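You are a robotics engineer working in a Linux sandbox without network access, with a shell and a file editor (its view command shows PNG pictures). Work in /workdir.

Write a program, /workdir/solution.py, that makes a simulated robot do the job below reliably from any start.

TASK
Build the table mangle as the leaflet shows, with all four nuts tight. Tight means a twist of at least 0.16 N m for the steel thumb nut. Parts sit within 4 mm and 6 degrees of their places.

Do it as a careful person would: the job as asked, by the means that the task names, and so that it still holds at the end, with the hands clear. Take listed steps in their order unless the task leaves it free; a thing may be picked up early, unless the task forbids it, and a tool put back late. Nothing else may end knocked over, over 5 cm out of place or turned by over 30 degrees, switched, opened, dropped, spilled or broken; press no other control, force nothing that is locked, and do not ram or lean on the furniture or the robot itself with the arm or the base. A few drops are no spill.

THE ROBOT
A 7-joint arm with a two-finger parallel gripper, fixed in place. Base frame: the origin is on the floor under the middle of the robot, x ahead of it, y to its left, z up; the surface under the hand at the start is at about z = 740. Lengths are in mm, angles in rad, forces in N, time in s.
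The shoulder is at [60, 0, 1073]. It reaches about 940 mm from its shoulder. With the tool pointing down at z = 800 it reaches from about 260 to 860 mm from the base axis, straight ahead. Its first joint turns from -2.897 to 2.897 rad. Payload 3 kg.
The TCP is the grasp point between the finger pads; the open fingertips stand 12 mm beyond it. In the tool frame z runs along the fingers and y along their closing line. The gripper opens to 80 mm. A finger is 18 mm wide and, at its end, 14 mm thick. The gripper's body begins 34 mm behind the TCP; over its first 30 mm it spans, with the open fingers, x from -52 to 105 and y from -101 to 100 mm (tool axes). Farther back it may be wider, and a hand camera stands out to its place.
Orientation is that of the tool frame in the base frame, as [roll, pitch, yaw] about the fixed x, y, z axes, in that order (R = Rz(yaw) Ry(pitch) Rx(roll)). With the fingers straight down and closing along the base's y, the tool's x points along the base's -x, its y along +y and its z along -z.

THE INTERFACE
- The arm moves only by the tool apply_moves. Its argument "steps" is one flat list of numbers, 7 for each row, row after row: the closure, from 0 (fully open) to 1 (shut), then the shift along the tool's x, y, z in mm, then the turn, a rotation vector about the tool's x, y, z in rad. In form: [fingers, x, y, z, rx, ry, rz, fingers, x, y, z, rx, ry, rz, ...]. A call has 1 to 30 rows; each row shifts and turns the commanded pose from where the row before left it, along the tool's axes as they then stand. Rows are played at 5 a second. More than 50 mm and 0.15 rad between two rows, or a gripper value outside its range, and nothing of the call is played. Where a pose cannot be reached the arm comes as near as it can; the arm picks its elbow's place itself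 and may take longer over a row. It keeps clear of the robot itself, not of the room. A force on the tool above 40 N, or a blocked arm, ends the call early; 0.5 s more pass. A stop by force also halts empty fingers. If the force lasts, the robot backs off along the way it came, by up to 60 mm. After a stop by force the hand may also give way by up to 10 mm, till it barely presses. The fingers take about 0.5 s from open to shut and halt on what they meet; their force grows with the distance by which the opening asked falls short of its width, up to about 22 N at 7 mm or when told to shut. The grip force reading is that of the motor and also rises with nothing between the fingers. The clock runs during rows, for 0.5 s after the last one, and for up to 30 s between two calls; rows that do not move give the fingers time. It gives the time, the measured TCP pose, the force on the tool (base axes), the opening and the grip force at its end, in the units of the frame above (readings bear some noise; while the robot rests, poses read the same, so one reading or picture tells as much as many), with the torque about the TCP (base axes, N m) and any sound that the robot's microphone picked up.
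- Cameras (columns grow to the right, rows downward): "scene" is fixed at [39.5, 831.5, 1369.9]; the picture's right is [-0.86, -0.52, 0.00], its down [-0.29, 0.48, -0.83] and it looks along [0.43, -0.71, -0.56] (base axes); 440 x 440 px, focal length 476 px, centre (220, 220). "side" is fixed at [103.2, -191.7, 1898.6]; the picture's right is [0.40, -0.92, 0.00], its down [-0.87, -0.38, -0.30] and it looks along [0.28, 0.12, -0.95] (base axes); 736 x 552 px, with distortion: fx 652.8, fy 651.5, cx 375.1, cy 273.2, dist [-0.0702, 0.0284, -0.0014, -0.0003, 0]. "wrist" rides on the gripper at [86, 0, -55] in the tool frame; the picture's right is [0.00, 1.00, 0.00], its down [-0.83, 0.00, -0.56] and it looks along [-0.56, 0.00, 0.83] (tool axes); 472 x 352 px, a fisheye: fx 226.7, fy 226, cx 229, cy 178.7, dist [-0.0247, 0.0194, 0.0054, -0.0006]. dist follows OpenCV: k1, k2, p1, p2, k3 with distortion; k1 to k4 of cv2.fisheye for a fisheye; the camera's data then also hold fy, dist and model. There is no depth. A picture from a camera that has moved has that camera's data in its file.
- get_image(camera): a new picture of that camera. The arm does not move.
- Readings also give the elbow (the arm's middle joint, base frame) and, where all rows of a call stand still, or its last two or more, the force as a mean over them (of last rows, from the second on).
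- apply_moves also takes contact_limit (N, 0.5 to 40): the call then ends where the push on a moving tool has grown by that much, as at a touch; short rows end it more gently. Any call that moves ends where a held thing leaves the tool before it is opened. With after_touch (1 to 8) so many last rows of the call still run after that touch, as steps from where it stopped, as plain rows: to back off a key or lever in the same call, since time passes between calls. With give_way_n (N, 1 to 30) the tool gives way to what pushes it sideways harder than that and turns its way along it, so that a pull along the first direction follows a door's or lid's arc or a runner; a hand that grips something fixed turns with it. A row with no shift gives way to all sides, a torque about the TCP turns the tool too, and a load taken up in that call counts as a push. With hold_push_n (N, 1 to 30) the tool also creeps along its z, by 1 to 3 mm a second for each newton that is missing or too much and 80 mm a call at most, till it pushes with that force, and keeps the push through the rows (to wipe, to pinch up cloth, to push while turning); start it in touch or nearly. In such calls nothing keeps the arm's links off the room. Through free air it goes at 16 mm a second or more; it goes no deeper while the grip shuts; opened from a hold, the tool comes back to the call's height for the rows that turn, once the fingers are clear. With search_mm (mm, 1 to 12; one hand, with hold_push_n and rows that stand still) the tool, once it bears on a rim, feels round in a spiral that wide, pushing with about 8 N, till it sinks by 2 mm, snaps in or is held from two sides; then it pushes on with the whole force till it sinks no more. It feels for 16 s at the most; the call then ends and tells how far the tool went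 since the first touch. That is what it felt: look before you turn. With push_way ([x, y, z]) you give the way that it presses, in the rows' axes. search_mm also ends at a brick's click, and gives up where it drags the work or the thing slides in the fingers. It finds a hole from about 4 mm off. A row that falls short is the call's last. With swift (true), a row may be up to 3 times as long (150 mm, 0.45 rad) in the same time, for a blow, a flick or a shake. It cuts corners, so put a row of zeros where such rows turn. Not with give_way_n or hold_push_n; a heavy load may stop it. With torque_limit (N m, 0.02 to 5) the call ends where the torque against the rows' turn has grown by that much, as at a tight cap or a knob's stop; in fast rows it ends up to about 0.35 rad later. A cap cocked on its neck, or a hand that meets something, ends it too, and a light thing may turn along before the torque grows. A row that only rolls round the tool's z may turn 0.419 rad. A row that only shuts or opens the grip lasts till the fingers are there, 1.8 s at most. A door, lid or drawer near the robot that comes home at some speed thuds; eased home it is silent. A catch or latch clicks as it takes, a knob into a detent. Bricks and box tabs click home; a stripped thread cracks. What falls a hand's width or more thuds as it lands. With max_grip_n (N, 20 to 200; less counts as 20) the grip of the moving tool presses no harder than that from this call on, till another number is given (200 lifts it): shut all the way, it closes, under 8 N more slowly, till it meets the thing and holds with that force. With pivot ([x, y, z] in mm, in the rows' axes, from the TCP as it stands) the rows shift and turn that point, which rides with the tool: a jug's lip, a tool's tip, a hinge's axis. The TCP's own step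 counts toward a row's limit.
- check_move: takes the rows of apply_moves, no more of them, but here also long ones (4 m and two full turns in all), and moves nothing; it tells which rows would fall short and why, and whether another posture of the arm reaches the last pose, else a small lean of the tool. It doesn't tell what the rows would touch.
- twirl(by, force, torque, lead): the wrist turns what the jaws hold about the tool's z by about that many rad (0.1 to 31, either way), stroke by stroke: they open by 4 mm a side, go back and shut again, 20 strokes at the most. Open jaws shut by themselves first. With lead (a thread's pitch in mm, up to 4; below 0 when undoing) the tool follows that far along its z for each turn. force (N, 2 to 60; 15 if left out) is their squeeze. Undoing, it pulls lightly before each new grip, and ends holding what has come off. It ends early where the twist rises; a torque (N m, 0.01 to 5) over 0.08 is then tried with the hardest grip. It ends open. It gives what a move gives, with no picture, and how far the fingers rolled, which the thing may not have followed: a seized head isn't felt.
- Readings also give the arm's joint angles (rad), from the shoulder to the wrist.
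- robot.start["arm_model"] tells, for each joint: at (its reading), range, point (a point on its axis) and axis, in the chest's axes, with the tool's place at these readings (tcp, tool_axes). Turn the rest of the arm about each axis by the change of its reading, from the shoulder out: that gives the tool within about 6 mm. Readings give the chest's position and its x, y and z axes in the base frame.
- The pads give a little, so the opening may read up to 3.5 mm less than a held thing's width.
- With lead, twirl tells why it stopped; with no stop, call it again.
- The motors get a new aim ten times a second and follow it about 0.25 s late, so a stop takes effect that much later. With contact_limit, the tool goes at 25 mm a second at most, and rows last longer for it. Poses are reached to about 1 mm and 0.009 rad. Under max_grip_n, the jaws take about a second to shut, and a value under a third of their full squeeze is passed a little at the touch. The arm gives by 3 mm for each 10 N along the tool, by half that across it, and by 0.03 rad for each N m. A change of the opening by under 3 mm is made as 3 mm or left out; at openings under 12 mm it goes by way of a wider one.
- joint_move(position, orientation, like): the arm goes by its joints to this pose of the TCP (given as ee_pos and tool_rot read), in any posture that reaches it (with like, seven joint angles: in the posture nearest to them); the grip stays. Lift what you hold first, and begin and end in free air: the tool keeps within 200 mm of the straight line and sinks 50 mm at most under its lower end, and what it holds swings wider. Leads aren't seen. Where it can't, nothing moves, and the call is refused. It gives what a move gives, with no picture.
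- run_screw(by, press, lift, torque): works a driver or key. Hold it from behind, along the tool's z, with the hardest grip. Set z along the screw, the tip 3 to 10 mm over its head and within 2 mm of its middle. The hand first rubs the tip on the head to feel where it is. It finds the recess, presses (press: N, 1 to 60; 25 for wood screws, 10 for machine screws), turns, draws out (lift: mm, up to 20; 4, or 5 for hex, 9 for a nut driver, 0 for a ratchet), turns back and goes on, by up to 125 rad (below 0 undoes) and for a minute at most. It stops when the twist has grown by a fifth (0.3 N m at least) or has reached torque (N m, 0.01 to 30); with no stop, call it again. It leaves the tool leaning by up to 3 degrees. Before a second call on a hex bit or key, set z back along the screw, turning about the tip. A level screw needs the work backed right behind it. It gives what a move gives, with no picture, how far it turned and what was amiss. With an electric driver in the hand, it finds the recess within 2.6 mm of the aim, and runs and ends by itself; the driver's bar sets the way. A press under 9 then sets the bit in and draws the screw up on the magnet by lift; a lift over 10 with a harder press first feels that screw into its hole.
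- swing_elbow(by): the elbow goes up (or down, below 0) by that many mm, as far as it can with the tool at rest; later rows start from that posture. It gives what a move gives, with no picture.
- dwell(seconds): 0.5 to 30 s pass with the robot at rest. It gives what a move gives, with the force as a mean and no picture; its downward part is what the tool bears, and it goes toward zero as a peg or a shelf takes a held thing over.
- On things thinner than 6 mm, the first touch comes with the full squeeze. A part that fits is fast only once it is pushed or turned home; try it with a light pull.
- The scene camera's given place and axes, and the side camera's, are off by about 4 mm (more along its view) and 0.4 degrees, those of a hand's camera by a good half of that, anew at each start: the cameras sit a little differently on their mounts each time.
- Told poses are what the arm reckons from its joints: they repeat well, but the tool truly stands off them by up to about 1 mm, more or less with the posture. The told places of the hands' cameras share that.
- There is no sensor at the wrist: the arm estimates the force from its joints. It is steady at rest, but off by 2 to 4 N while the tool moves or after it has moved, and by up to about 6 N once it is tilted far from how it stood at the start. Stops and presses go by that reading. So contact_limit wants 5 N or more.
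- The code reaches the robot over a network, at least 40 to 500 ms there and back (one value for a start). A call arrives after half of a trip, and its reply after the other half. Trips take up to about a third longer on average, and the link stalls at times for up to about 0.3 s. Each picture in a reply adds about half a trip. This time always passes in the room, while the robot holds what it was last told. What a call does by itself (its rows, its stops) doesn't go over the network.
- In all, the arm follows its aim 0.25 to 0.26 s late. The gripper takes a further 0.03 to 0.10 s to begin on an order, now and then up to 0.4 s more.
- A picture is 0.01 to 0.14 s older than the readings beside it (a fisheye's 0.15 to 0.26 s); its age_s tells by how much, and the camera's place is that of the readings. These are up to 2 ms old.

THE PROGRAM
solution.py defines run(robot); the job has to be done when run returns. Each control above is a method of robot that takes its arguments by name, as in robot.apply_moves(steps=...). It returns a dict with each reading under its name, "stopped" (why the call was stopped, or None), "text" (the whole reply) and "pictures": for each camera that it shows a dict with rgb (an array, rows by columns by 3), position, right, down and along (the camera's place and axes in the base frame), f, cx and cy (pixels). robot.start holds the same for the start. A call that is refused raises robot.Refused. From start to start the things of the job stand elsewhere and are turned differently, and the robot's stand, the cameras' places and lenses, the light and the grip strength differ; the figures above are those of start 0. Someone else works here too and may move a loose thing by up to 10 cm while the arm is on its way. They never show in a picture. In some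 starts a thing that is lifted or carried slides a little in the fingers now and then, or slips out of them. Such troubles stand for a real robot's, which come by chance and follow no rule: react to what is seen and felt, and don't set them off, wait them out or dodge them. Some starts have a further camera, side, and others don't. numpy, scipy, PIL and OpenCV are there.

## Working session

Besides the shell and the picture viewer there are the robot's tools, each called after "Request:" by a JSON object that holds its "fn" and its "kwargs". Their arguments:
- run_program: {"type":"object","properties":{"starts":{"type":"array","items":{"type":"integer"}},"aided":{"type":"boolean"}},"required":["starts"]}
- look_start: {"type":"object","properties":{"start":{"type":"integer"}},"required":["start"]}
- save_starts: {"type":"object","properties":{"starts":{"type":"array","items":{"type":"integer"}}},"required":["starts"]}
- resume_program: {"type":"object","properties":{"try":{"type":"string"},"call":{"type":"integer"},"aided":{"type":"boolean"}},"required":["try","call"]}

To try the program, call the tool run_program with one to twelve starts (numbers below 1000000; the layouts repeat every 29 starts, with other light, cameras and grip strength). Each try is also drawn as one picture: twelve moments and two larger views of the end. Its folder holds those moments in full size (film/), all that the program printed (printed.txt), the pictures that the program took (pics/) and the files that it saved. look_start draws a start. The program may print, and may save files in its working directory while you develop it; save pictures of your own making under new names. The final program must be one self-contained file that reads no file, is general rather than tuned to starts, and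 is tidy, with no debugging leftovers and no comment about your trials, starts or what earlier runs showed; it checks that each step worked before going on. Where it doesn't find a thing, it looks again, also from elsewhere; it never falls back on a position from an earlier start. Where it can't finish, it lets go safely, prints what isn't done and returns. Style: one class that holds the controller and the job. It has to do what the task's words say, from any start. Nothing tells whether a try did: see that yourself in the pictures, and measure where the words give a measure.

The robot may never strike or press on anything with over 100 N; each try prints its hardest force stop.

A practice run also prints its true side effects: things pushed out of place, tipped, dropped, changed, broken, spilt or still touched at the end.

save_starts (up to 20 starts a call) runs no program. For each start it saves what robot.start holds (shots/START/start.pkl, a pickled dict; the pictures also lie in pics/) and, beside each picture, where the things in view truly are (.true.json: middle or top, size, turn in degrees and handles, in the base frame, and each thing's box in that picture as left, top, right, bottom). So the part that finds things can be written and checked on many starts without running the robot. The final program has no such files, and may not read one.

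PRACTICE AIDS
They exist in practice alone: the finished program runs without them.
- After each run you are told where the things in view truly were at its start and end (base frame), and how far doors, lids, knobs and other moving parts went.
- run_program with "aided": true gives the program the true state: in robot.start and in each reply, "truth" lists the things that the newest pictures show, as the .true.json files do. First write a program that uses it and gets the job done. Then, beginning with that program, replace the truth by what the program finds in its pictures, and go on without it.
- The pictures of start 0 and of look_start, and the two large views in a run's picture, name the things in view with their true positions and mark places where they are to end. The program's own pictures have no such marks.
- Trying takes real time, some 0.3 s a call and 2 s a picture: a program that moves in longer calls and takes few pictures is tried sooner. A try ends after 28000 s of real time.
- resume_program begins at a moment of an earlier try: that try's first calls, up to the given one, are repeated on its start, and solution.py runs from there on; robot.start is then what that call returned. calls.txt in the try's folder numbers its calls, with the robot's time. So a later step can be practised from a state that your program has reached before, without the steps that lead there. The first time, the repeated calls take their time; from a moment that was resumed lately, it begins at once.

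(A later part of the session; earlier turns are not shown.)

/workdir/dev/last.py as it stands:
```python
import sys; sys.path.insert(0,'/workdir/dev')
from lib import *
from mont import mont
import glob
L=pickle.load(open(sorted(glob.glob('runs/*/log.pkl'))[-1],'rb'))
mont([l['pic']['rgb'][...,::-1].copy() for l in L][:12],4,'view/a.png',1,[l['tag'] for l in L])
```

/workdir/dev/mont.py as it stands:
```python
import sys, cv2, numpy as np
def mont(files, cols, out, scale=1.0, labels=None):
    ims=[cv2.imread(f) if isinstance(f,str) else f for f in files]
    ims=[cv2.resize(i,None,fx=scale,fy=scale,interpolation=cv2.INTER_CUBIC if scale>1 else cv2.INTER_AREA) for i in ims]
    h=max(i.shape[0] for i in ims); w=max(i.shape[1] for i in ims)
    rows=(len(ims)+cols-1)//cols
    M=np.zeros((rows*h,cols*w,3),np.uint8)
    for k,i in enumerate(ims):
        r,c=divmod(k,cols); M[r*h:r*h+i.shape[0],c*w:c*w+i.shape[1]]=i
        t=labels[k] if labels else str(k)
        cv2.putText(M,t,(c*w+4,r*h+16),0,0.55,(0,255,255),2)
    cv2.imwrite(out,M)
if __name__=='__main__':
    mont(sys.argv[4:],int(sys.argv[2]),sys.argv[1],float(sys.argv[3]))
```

Request:
{"fn": "resume_program", "kwargs": {"try": "runs/008_start0", "call": 275, "aided": true}}

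```text
start 0: the program ran to its end; ended at 512 s after 33 calls; force stops 0; side effects: none; picture: runs/013_start0/film.png
truly, at the start (base frame, mm): black bearing middle [589.0, 192.0, 752.0], turned -75.0 degrees; black bearing middle [492.0, 327.0, 752.0], turned -17.0 degrees; cream bearing middle [396.0, 352.0, 760.0], turned 100.0 degrees; cream bearing middle [290.0, 344.0, 760.0], turned 75.0 degrees; pressure pad middle [494.0, 507.0, 747.0], turned -97.0 degrees; pressure pad middle [579.0, 405.0, 747.0], turned -86.0 degrees; brass bridge middle [371.0, 447.0, 745.0], turned 117.0 degrees; brass bridge middle [360.0, 263.0, 745.0], turned -12.0 degrees; red buffer middle [421.0, 209.0, 749.0], turned 2.0 degrees; red buffer middle [423.0, 265.0, 749.0], turned -19.0 degrees; red buffer middle [376.0, 12.0, 749.0], turned 0.0 degrees; red buffer middle [297.0, 240.0, 749.0], turned -108.0 degrees; crank roller middle [506.0, -276.0, 784.0], turned -90.0 degrees; plain roller middle [484.0, -386.0, 784.0], turned -90.0 degrees; drip pan middle [299.0, 116.0, 749.0], turned -86.0 degrees; feed board middle [365.0, -122.0, 747.0], turned -84.0 degrees
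truly, at the end (base frame, mm): black bearing middle [494.0, -110.0, 792.0], turned -90.0 degrees; black bearing middle [494.0, 110.0, 792.0], turned -90.0 degrees; cream bearing middle [494.0, 111.0, 825.0], turned 90.0 degrees; cream bearing middle [495.0, -110.0, 825.0], turned 90.0 degrees; pressure pad middle [495.0, 110.0, 852.0], turned -89.0 degrees; pressure pad middle [494.0, -110.0, 852.0], turned -90.0 degrees; brass bridge middle [494.0, 110.0, 879.0], turned 89.0 degrees; brass bridge middle [493.0, -110.0, 882.0], turned -90.0 degrees; red buffer middle [421.0, 209.0, 749.0], turned 2.0 degrees; red buffer middle [520.0, 110.0, 868.0], turned -37.0 degrees; red buffer middle [468.0, -110.0, 868.0], turned 0.0 degrees; red buffer middle [520.0, -110.0, 868.0], turned -125.0 degrees; crank roller middle [495.0, -22.0, 798.0], turned 180.0 degrees; plain roller middle [495.0, 1.0, 838.0], turned -180.0 degrees; drip pan middle [494.0, 1.0, 761.0], turned -91.0 degrees; feed board middle [439.0, -1.0, 809.0], turned -90.0 degrees
down None [371.8, -189.6, 755.0] [-3.14, 0.003, 1.67] F [0.37, 0.32, -1.98] w 67.8 [([365.0, -122.0, 747.0], -84.0, 0)]
grip None [371.8, -189.6, 755.0] [-3.14, 0.003, 1.67] F [0.2, 0.57, -2.14] w 47.7 [([364.0, -122.0, 747.0], -84.0, 0)]
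down None [302.3, -300.0, 759.0] [-3.14, 0.005, 1.67] F [0.02, 0.3, -0.14] w 67.8 [([302.0, -300.0, 747.0], -84.0, 0)]
grip None [302.3, -300.0, 759.0] [-3.14, 0.005, 1.67] F [-0.16, 0.49, 0.1] w 47.7 [([302.0, -300.0, 747.0], -84.0, 0)]
a None [412.0, 0.0, 877.2] [2.723, 0.005, 1.564] F [-0.1, -0.5, -1.9] w 47.7 [([417.0, 0.0, 866.0], -90.0, 24)]
a None [428.8, -0.2, 838.6] [2.723, 0.003, 1.564] F [-1.79, 1.1, -1.74] w 47.7 [([434.0, 0.0, 828.0], -90.0, 24)]
24 -2 None [432.1, -0.2, 833.4] [2.723, 0.003, 1.564] F [-0.67, 0.5, -2.14] w 47.7 [([437.0, 0.0, 823.0], -90.0, 24)]
24 0 None [431.9, -0.4, 832.6] [2.724, 0.007, 1.564] F [-3.71, 0.14, -0.14] w 47.7 [([437.0, 0.0, 822.0], -90.0, 24)]
23 1.5 None [432.0, -0.2, 830.3] [2.738, 0.005, 1.564] F [-3.06, -0.42, -1.46] w 47.7 [([437.0, 0.0, 819.0], -90.0, 23)]
22 3 None [432.4, -0.4, 828.6] [2.759, 0.002, 1.564] F [-3.04, 0.1, -0.43] w 47.7 [([437.0, 0.0, 817.0], -90.0, 22)]
20 4 None [433.1, -0.4, 828.0] [2.796, 0.003, 1.564] F [-4.08, 1.44, -1.15] w 47.7 [([437.0, 0.0, 817.0], -90.0, 20)]
18 5 None [433.6, -0.3, 827.2] [2.826, 0.002, 1.564] F [-2.83, 0.99, -2.29] w 47.7 [([438.0, 0.0, 816.0], -90.0, 18)]
open None [434.4, -0.1, 827.3] [2.824, 0.002, 1.564] F [-0.13, 0.83, -1.37] w 51.5 [([439.0, -1.0, 809.0], -90.0, 0)]
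out None [430.2, 0.0, 840.8] [2.826, 0.002, 1.564] F [-0.27, -0.69, -2.65] w 51.5 [([439.0, -1.0, 809.0], -90.0, 0)]
out None [413.0, -0.2, 893.4] [2.826, 0.002, 1.564] F [-0.13, -1.52, -1.02] w 51.5 [([439.0, -1.0, 809.0], -90.0, 0)]
```

```bash
cd /workdir; python3 dev/last.py
```

```text
(no output)
```

View /workdir/view/a.png

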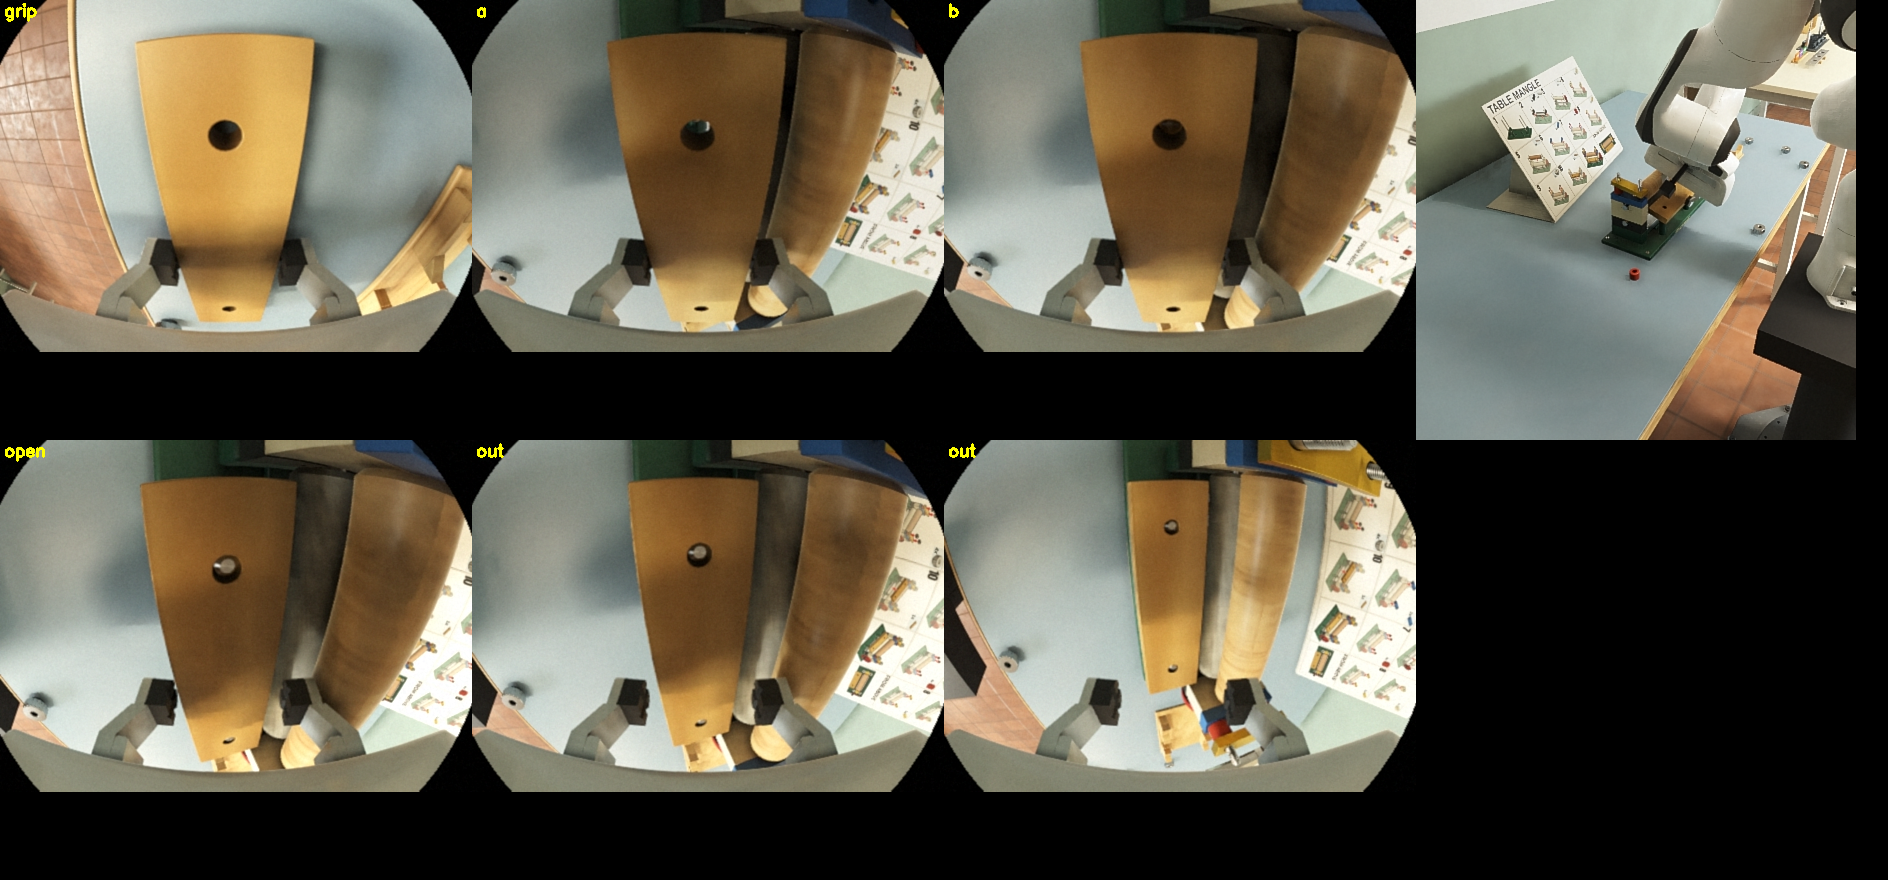

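```bash
cd /workdir; ls; ls runs; cat dev/lib.py
```

```text
__pycache__
dev
pics
runs
shots
solution.py
start0
view
003_start0
004_start0
005_start0
006_start0
007_start0
008_start0
009_start0
010_start0
011_start0
012_start0
013_start0
import numpy as np, cv2, pickle, os
from scipy.spatial.transform import Rotation as Rot
np.set_printoptions(suppress=True, precision=2, linewidth=180)
def unit(v):
    v=np.asarray(v,float); return v/np.linalg.norm(v)
def Rz(a): return Rot.from_rotvec([0,0,a]).as_matrix()
def down(yaw):
    # tool x along heading yaw, z down
    c,s=np.cos(yaw),np.sin(yaw)
    return np.array([[c,s,0],[s,-c,0],[0,0,-1.]])
class Cam:
    def __init__(s,p):
        s.pos=np.array(p['position'],float); R=np.array([p['right'],p['down'],p['along']],float)
        u,_,vt=np.linalg.svd(R); s.R=u@vt
        s.f=np.array([p['f'],p.get('fy',p['f'])]); s.c=np.array([p['cx'],p['cy']]); s.model=p.get('model'); s.dist=np.array(p.get('dist',[0]*5),float)
        s.rgb=p.get('rgb')
        s.K=np.array([[s.f[0],0,s.c[0]],[0,s.f[1],s.c[1]],[0,0,1]])
    def proj(s,P):
        P=np.asarray(P,float); q=(P-s.pos)@s.R.T
        if s.model=='fisheye':
            r=np.hypot(q[...,0],q[...,1])+1e-9; t=np.arctan2(r,q[...,2]); k=s.dist
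            td=t*(1+k[0]*t**2+k[1]*t**4+k[2]*t**6+k[3]*t**8)
            return q[...,:2]*(td/r)[...,None]*s.f+s.c
        x=q[...,0]/q[...,2]; y=q[...,1]/q[...,2]; k=s.dist; r2=x*x+y*y
        g=1+k[0]*r2+k[1]*r2**2+k[4]*r2**3
        return np.stack([x*g+2*k[2]*x*y+k[3]*(r2+2*x*x),y*g+k[2]*(r2+2*y*y)+2*k[3]*x*y],-1)*s.f+s.c
    def ray(s,uv):
        uv=np.asarray(uv,float); sh=uv.shape[:-1]; u=uv.reshape(-1,2)
        if s.model=='fisheye':
            m=(u-s.c)/s.f; td=np.hypot(m[:,0],m[:,1])+1e-12; t=td.copy(); k=s.dist
            for _ in range(8): t=td/(1+k[0]*t**2+k[1]*t**4+k[2]*t**6+k[3]*t**8)
            d=np.c_[m/td[:,None]*np.sin(t)[:,None],np.cos(t)]
        else:
            m=cv2.undistortPoints(u[:,None,:],s.K,s.dist)[:,0]; d=np.c_[m,np.ones(len(m))]; d/=np.linalg.norm(d,axis=1)[:,None]
        return (d@s.R).reshape(sh+(3,))
    def hit(s,uv,z):
        d=s.ray(uv); return s.pos+d*((z-s.pos[2])/d[...,2])[...,None]
def tri(cams,uvs):
    A=np.zeros((3,3)); b=np.zeros(3)
    for c,uv in zip(cams,uvs):
        d=c.ray(uv); M=np.eye(3)-np.outer(d,d); A+=M; b+=M@c.pos
    return np.linalg.solve(A,b)
class Arm:
    def __init__(s,robot):
        s.r=robot; s.last=robot.start; s.p=np.array(robot.start['ee_pos'],float); s.R=Rot.from_euler('xyz',robot.start['tool_rot']).as_matrix(); s.g=1-robot.start['gripper_width']/80; s.n=0; s.log=[]
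    def meas(s): return np.array(s.last['ee_pos'],float),Rot.from_euler('xyz',s.last['tool_rot']).as_matrix()
    def rows(s,p,R,step=45,turn=0.14,g=None):
        p=np.array(p,float); rv=Rot.from_matrix(s.R.T@R).as_rotvec(); n=int(max(1,np.ceil(np.linalg.norm(p-s.p)/step),np.ceil(np.linalg.norm(rv)/turn)))
        out=[]; Rc=s.R
        for i in range(n):
            out.append([s.g if g is None else g,*(Rc.T@(p-s.p)/n),*(rv/n)]); Rc=Rc@Rot.from_rotvec(rv/n).as_matrix()
        return out
    def go(s,p,R=None,step=45,turn=0.14,g=None,still=0,**kw):
        R=s.R if R is None else R
        if g is not None: s.g=g
        rows=s.rows(p,R,step,turn)+[[s.g,0,0,0,0,0,0]]*still
        for i in range(0,len(rows),30):
            s.last=s.r.apply_moves(steps=[float(x) for r in rows[i:i+30] for x in r],**kw)
            short=[v for k,v in s.last.items() if k.startswith('out of reach')]
            if short: print('SHORT',short); s.last['stopped']='short'
            if s.last['stopped']: break
        s.p,s.R=np.array(p,float),R
        if s.last['stopped']: s.p,s.R=s.meas()
        return s.last
    def pic(s,cam='wrist',tag=''):
        r=s.r.get_image(camera=cam); s.log.append(dict(tag=tag,pic=r['pictures'][cam],ee_pos=r.get('ee_pos'),tool_rot=r.get('tool_rot'),truth=r.get('truth'))); return r
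    def save(s,name='log.pkl'): pickle.dump(s.log,open(name,'wb'))
```

```bash
cd /workdir; cat dev/exp_full.py; cat dev/truth.py dev/mont.py dev/last.py; cat shots/0/pics/*wrist*.true.json | head -80; ls shots/0 shots/0/pics
```

```text
import sys; sys.path.insert(0,'/workdir/dev')
from lib import *
def show(tag,r): print(tag,r['stopped'],r['ee_pos'],r['tool_rot'],'F',r.get('mean force') or r['wrist_force'],'T',r['wrist_torque'],'w',r['gripper_width'],r['grasp_force'],'t',r['clock'],[l for l in r['text'].split('\n') if 'sound' in l or 'hear' in l])
def run(robot):
    a=Arm(robot)
    def turn(p,h):
        h0=getattr(a,'h',180)
        if abs(h-h0)>150: a.go((a.p+np.array(p))/2,down(np.radians((h+h0)/2)))
        a.h=h; return a.go(p,down(np.radians(h)))
    def pick(tag,x,y,z,h,w):
        a.g=1-min(80,w+20)/80
        turn([x,y,960],h); a.go([x,y,z+60],still=2); a.pic(tag=tag+' over')
        show(tag+' down',a.go([x,y,z],step=20,still=2))
        show(tag+' grip',a.go(a.p,g=1,still=3)); a.pic(tag=tag+' grip')
        show(tag+' up',a.go([x,y,960],still=3)); a.pic(tag=tag+' up')
    def place(tag,x,y,z0,z1,h,w):
        turn([x,y,960],h); show(tag+' above',a.go([x,y,z0],still=2)); a.pic(tag=tag+' above')
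        show(tag+' in',a.go([x,y,z1+5],step=4,contact_limit=6))
        show(tag+' in',a.go([x,y,z1],step=1,contact_limit=6,still=2)); a.pic(tag=tag+' in')
        show(tag+' open',a.go(a.p,g=1-(w+10)/80,still=2))
        a.go([x,y,940],still=2); a.pic(tag=tag+' done'); a.go([x,y,960])
    pick('pan',299,116,754,94,60); place('pan',494,0,800,766,90,60)
    pick('black1',492,327,758,253,24); place('black1',494,110,928,820,180,24)
    pick('black2',589,192,758,195,24); place('black2',494,-110,928,820,180,24)
    pick('crank',499,-276,782,180,40); place('crank',494,-15,850,795,90,40)
    pick('cream1',396,352,766,190,24); place('cream1',494,110,936,830,180,24)
    pick('cream2',290,344,766,165,24); place('cream2',494,-110,936,830,180,24)
    pick('plain',494,-386,782,180,40); place('plain',494,-10,890,835,90,40)
    pick('pad1',494,507,754,173,24); place('pad1',494,110,924,858,180,24)
    pick('pad2',579,405,754,184,24); place('pad2',494,-110,924,858,180,24)
    for i,(x,y,X,Y) in enumerate([(421,209,468,110),(423,265,520,110),(376,12,468,-110),(297,240,520,-110)]):
        pick(f'buf{i}',x,y,756,[180,180,180,180][i],20); place(f'buf{i}',X,Y,926,874,180,20)
    pick('bridge1',371,447,754,207,24); place('bridge1',494,110,924,890,180,24)
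    pick('bridge2',360,263,754,258,24); place('bridge2',494,-110,924,890,180,24)
    pick('nut',330.3,-510.3,754,180,28)
    turn([468,-110,960],180); show('nut above',a.go([468,-110,924],still=2)); a.pic(tag='nut above')
    a.save()
import json,glob,pickle,numpy as np
def things(s):
    th={}
    for f in glob.glob(f'/workdir/shots/{s%29}/pics/*.true.json'):
        for t in json.load(open(f))['things']: th[(t['name'],tuple(t['centre']))]=t
    return list(th.values())
def frame(s):
    "base origin (rod centre) and yaw, from the plain roller"
    t=[t for t in things(s) if t['name']=='plain roller'][0]; a=np.radians(t['yaw']+90)
    R=np.array([[np.cos(a),-np.sin(a)],[np.sin(a),np.cos(a)]])
    return np.array(t['centre'][:2])-R@np.array([-10,-386.]),a,R
import sys, cv2, numpy as np
def mont(files, cols, out, scale=1.0, labels=None):
    ims=[cv2.imread(f) if isinstance(f,str) else f for f in files]
    ims=[cv2.resize(i,None,fx=scale,fy=scale,interpolation=cv2.INTER_CUBIC if scale>1 else cv2.INTER_AREA) for i in ims]
    h=max(i.shape[0] for i in ims); w=max(i.shape[1] for i in ims)
    rows=(len(ims)+cols-1)//cols
    M=np.zeros((rows*h,cols*w,3),np.uint8)
    for k,i in enumerate(ims):
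        r,c=divmod(k,cols); M[r*h:r*h+i.shape[0],c*w:c*w+i.shape[1]]=i
        t=labels[k] if labels else str(k)
        cv2.putText(M,t,(c*w+4,r*h+16),0,0.55,(0,255,255),2)
    cv2.imwrite(out,M)
if __name__=='__main__':
    mont(sys.argv[4:],int(sys.argv[2]),sys.argv[1],float(sys.argv[3]))
import sys; sys.path.insert(0,'/workdir/dev')
from lib import *
from mont import mont
import glob
L=pickle.load(open(sorted(glob.glob('runs/*/log.pkl'))[-1],'rb'))
mont([l['pic']['rgb'][...,::-1].copy() for l in L][:12],4,'view/a.png',1,[l['tag'] for l in L])
{"time_s": 0.0, "things": [{"name": "black bearing", "centre": [589.0, 192.0, 752.0], "size": [24.0, 76.0, 24.0], "yaw": -75.0, "tilt": 0, "foot_top_z": [740.0, 764.0], "box": [180, 161, 202, 195]}, {"name": "black bearing", "centre": [492.0, 327.0, 752.0], "size": [24.0, 76.0, 24.0], "yaw": -17.0, "tilt": 0, "foot_top_z": [740.0, 764.0], "box": [235, 124, 276, 151]}, {"name": "cream bearing", "centre": [396.0, 352.0, 760.0], "size": [24.0, 76.0, 40.0], "yaw": 100.0, "tilt": 0, "foot_top_z": [740.0, 780.0], "box": [261, 69, 282, 116]}, {"name": "cream bearing", "centre": [290.0, 344.0, 760.0], "size": [24.0, 76.0, 40.0], "yaw": 75.0, "tilt": 0, "foot_top_z": [740.0, 780.0], "box": [254, 10, 291, 58]}, {"name": "pressure pad", "centre": [494.0, 507.0, 747.0], "size": [24.0, 76.0, 14.0], "yaw": -97.0, "tilt": 0, "foot_top_z": [740.0, 754.0], "box": [325, 121, 349, 158]}, {"name": "pressure pad", "centre": [579.0, 405.0, 747.0], "size": [24.0, 76.0, 14.0], "yaw": -86.0, "tilt": 0, "foot_top_z": [740.0, 754.0], "box": [281, 156, 295, 189]}, {"name": "brass bridge", "centre": [371.0, 447.0, 745.0], "size": [24.0, 76.0, 10.0], "yaw": 117.0, "tilt": 0, "foot_top_z": [740.0, 750.0], "box": [306, 59, 331, 102]}, {"name": "brass bridge",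 "centre": [360.0, 263.0, 745.0], "size": [24.0, 76.0, 10.0], "yaw": -12.0, "tilt": 0, "foot_top_z": [740.0, 750.0], "box": [199, 60, 245, 82]}, {"name": "red buffer", "centre": [421.0, 209.0, 749.0], "size": [20.0, 20.0, 18.0], "yaw": 2.0, "tilt": 0, "foot_top_z": [740.0, 758.0], "box": [187, 97, 200, 110]}, {"name": "red buffer", "centre": [423.0, 265.0, 749.0], "size": [20.0, 20.0, 18.0], "yaw": -19.0, "tilt": 0, "foot_top_z": [740.0, 758.0], "box": [218, 98, 229, 109]}, {"name": "red buffer", "centre": [376.0, 12.0, 749.0], "size": [20.0, 20.0, 18.0], "yaw": 0.0, "tilt": 0, "foot_top_z": [740.0, 758.0], "box": [92, 85, 106, 97]}, {"name": "red buffer", "centre": [297.0, 240.0, 749.0], "size": [20.0, 20.0, 18.0], "yaw": -108.0, "tilt": 0, "foot_top_z": [740.0, 758.0], "box": [202, 31, 215, 43]}, {"name": "crank roller", "centre": [506.0, -276.0, 784.0], "size": [76.0, 76.0, 300.0], "yaw": -90.0, "tilt": 90, "foot_top_z": [739.0, 828.0], "box": [-4, 92, 57, 210]}, {"name": "plain roller", "centre": [484.0, -386.0, 784.0], "size": [40.0, 40.0, 256.0], "yaw": -90.0, "tilt": 90, "foot_top_z": [760.0, 807.0], "box": [-23, 101, 24, 192]}, {"name": "drip pan", "centre": [299.0, 116.0, 749.0], "size": [170.0, 60.0, 18.0], "yaw": -86.0, "tilt": 0, "foot_top_z": [740.0, 758.0], "box": [91, 20, 190, 71]}, {"name": "feed board", "centre": [365.0, -122.0, 747.0], "size": [180.0, 48.0, 14.0], "yaw": -84.0, "tilt": 0, "foot_top_z": [740.0, 754.0], "box": [22, 70, 89, 117]}]}shots/0:
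pics
start.pkl

shots/0/pics:
000_scene.json
000_scene.png
000_scene.true.json
000_side.json
000_side.png
000_side.true.json
000_wrist.json
000_wrist.png
000_wrist.true.json
```

View /workdir/start0/pics/000_side.png

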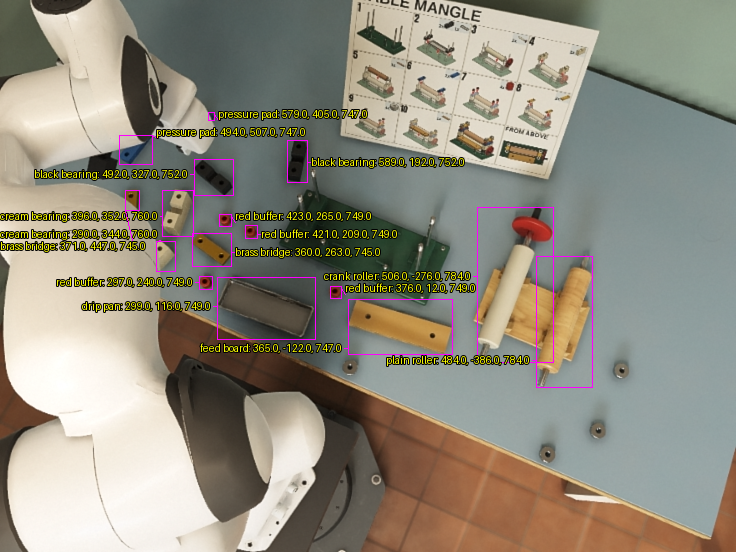

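```bash
cd /workdir; python -c "
import sys; sys.path.insert(0,'dev')
from lib import *
from mont import mont
S=[pickle.load(open(f'shots/{s}/start.pkl','rb')) for s in range(29)]
mont([s['pictures']['wrist']['rgb'][...,::-1].copy() for s in S[:12]],4,'view/a.png',1)
mont([s['pictures']['scene']['rgb'][...,::-1].copy() for s in S[:12]],4,'view/b.png',1)
for i,s in enumerate(S): print(i,list(s['pictures']),s['ee_pos'],s['tool_rot'],s['pictures']['scene']['position'],s['pictures']['wrist']['rgb'].shape,s['pictures']['scene']['rgb'].shape, round(s['pictures']['wrist']['f']))
print(S[0].keys()); print(S[0]['arm_model'])
"
```

```text
0 ['scene', 'wrist', 'side'] [399.7, 274.9, 1105.7] [3.141, 0.0, 3.142] [  39.5  831.5 1369.9] (352, 472, 3) (440, 440, 3) 227
1 ['scene', 'wrist', 'side'] [333.0, -204.4, 1095.3] [3.14, -0.002, -3.141] [ -317.  -1031.   1360.4] (352, 472, 3) (440, 440, 3) 227
2 ['scene', 'wrist', 'side'] [426.0, 248.8, 1081.2] [3.142, 0.0, -3.141] [  11.6  920.9 1166.9] (352, 472, 3) (440, 440, 3) 227
3 ['scene', 'wrist', 'side'] [451.5, 19.1, 1084.3] [-3.142, 0.002, -3.14] [-184.3 -768.  1226.1] (352, 472, 3) (440, 440, 3) 227
4 ['scene', 'wrist', 'side'] [321.7, 424.8, 1149.0] [-3.142, 0.0, 3.141] [-117.4 1009.6 1138. ] (352, 472, 3) (440, 440, 3) 227
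5 ['scene', 'wrist', 'side'] [180.2, 334.0, 1110.8] [3.142, 0.0, -3.14] [ 879.6 -791.6 1434.6] (352, 472, 3) (440, 440, 3) 227
6 ['scene', 'wrist', 'side'] [441.1, 143.1, 1140.6] [3.141, 0.002, -3.14] [-639.1  497.  1290.9] (352, 472, 3) (440, 440, 3) 227
7 ['scene', 'wrist', 'side'] [118.9, 520.7, 1148.2] [3.142, 0.0, -3.14] [-544.4  541.7 1159.7] (352, 472, 3) (440, 440, 3) 227
8 ['scene', 'wrist', 'side'] [386.8, -76.8, 1085.2] [-3.142, 0.0, 3.141] [ 689.8  689.7 1113. ] (352, 472, 3) (440, 440, 3) 227
9 ['scene', 'wrist', 'side'] [82.8, 379.5, 1098.8] [-3.14, 0.0, 3.141] [-513.3  520.3 1172.4] (352, 472, 3) (440, 440, 3) 227
10 ['scene', 'wrist', 'side'] [348.7, 226.5, 1161.9] [3.14, 0.0, 3.14] [1241.2  125.4 1369.7] (352, 472, 3) (440, 440, 3) 227
11 ['scene', 'wrist', 'side'] [388.8, -277.7, 1084.5] [3.141, 0.0, -3.14] [ -54.7 -844.7 1197.7] (352, 472, 3) (440, 440, 3) 227
12 ['scene', 'wrist', 'side'] [422.1, -63.2, 1100.6] [-3.141, 0.0, 3.142] [ -19.8 -714.2 1173.8] (352, 472, 3) (440, 440, 3) 227
13 ['scene', 'wrist', 'side'] [399.7, 93.4, 1149.8] [-3.14, -0.002, 3.14] [-157.2  926.3 1293. ] (352, 472, 3) (440, 440, 3) 227
14 ['scene', 'wrist', 'side'] [113.8, 418.2, 1074.5] [-3.141, 0.0, 3.141] [ 663.8 -745.  1371.6] (352, 472, 3) (440, 440, 3) 227
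15 ['scene', 'wrist', 'side'] [425.6, 169.2, 1104.6] [3.141, 0.0, 3.14] [ 709.7 -853.9 1492.7] (352, 472, 3) (440, 440, 3) 227
16 ['scene', 'wrist', 'side'] [73.2, 536.6, 1116.4] [-3.142, 0.0, 3.141] [ 609.7 -602.5 1125.5] (352, 472, 3) (440, 440, 3) 227
17 ['scene', 'wrist', 'side'] [381.3, -148.4, 1152.6] [3.141, 0.0, -3.142] [ 344.4 -843.5 1192.9] (352, 472, 3) (440, 440, 3) 227
18 ['scene', 'wrist', 'side'] [364.4, 110.8, 1121.6] [-3.142, -0.002, 3.14] [-447.8  522.7 1273.7] (352, 472, 3) (440, 440, 3) 227
19 ['scene', 'wrist', 'side'] [69.5, 529.1, 1158.5] [-3.14, 0.0, -3.142] [ 953.8 -284.  1217.1] (352, 472, 3) (440, 440, 3) 227
20 ['scene', 'wrist', 'side'] [375.5, 307.4, 1072.3] [3.142, 0.0, -3.142] [ 641.2 -978.7 1252.2] (352, 472, 3) (440, 440, 3) 227
21 ['scene', 'wrist', 'side'] [465.9, 135.4, 1060.6] [-3.141, 0.0, -3.142] [  199.6 -1251.9  1344.4] (352, 472, 3) (440, 440, 3) 227
22 ['scene', 'wrist', 'side'] [443.1, 260.2, 1089.0] [-3.142, 0.0, 3.142] [-753.3  376.6 1299.1] (352, 472, 3) (440, 440, 3) 227
23 ['scene', 'wrist', 'side'] [455.5, 80.7, 1060.4] [3.142, -0.002, -3.141] [ 480.7  864.6 1357.1] (352, 472, 3) (440, 440, 3) 227
24 ['scene', 'wrist', 'side'] [392.9, 120.6, 1086.0] [3.14, 0.0, 3.141] [  347.2 -1315.8  1488.5] (352, 472, 3) (440, 440, 3) 227
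25 ['scene', 'wrist', 'side'] [288.9, 389.7, 1141.7] [-3.141, 0.0, -3.142] [ 708.1 -845.1 1453. ] (352, 472, 3) (440, 440, 3) 227
26 ['scene', 'wrist', 'side'] [484.9, 265.2, 1124.4] [3.142, 0.0, 3.141] [1139.8 -955.7 1306.7] (352, 472, 3) (440, 440, 3) 227
27 ['scene', 'wrist', 'side'] [478.1, 82.5, 1106.3] [-3.14, 0.0, 3.141] [ 138.6 -854.3 1287.7] (352, 472, 3) (440, 440, 3) 227
28 ['scene', 'wrist', 'side'] [96.3, -435.8, 1089.8] [3.142, 0.0, 3.142] [ 380.1  651.3 1143.4] (352, 472, 3) (440, 440, 3) 227
dict_keys(['stopped', 'text', 'clock', 'ee_pos', 'tool_rot', 'wrist_force', 'wrist_torque', 'gripper_width', 'grasp_force', 'joint angles', 'elbow', 'chest position', 'chest axes', 'pictures', 'arm_model'])
{'at': [0.63879, -0.36128, 0.03735, 2.36161, 0.01466, 1.14127, 0.66759], 'range': [[-2.86234, 2.86234], [-1.72788, 1.72788], [-2.86234, 2.86234], [0.10472, 3.03687], [-2.86234, 2.86234], [-0.57596, 3.12414], [-3.64774, 2.07694]], 'point': [[60.0, 0.0, 0.0], [60.0, 0.0, 0.0], [-29.7, -66.6, 295.6], [30.4, -18.1, 324.7], [330.7, 220.3, 239.7], [330.7, 220.3, 239.7], [399.8, 274.8, 132.7]], 'axis': [[0.0, 0.0, 1.0], [-0.5963, 0.8028, 0.0], [-0.2837, -0.2107, 0.9355], [-0.624, 0.7813, -0.0132], [0.7138, 0.563, -0.4167], [-0.6192, 0.7852, 0.0001], [-0.0003, -0.0001, -1.0]], 'slides': [False, False, False, False, False, False, False], 'tcp': [399.8, 274.7, 32.7], 'tool_axes': [[-1.0, -0.0002, 0.0003], [-0.0002, 1.0, -0.0001], [-0.0003, -0.0001, -1.0]]}
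```

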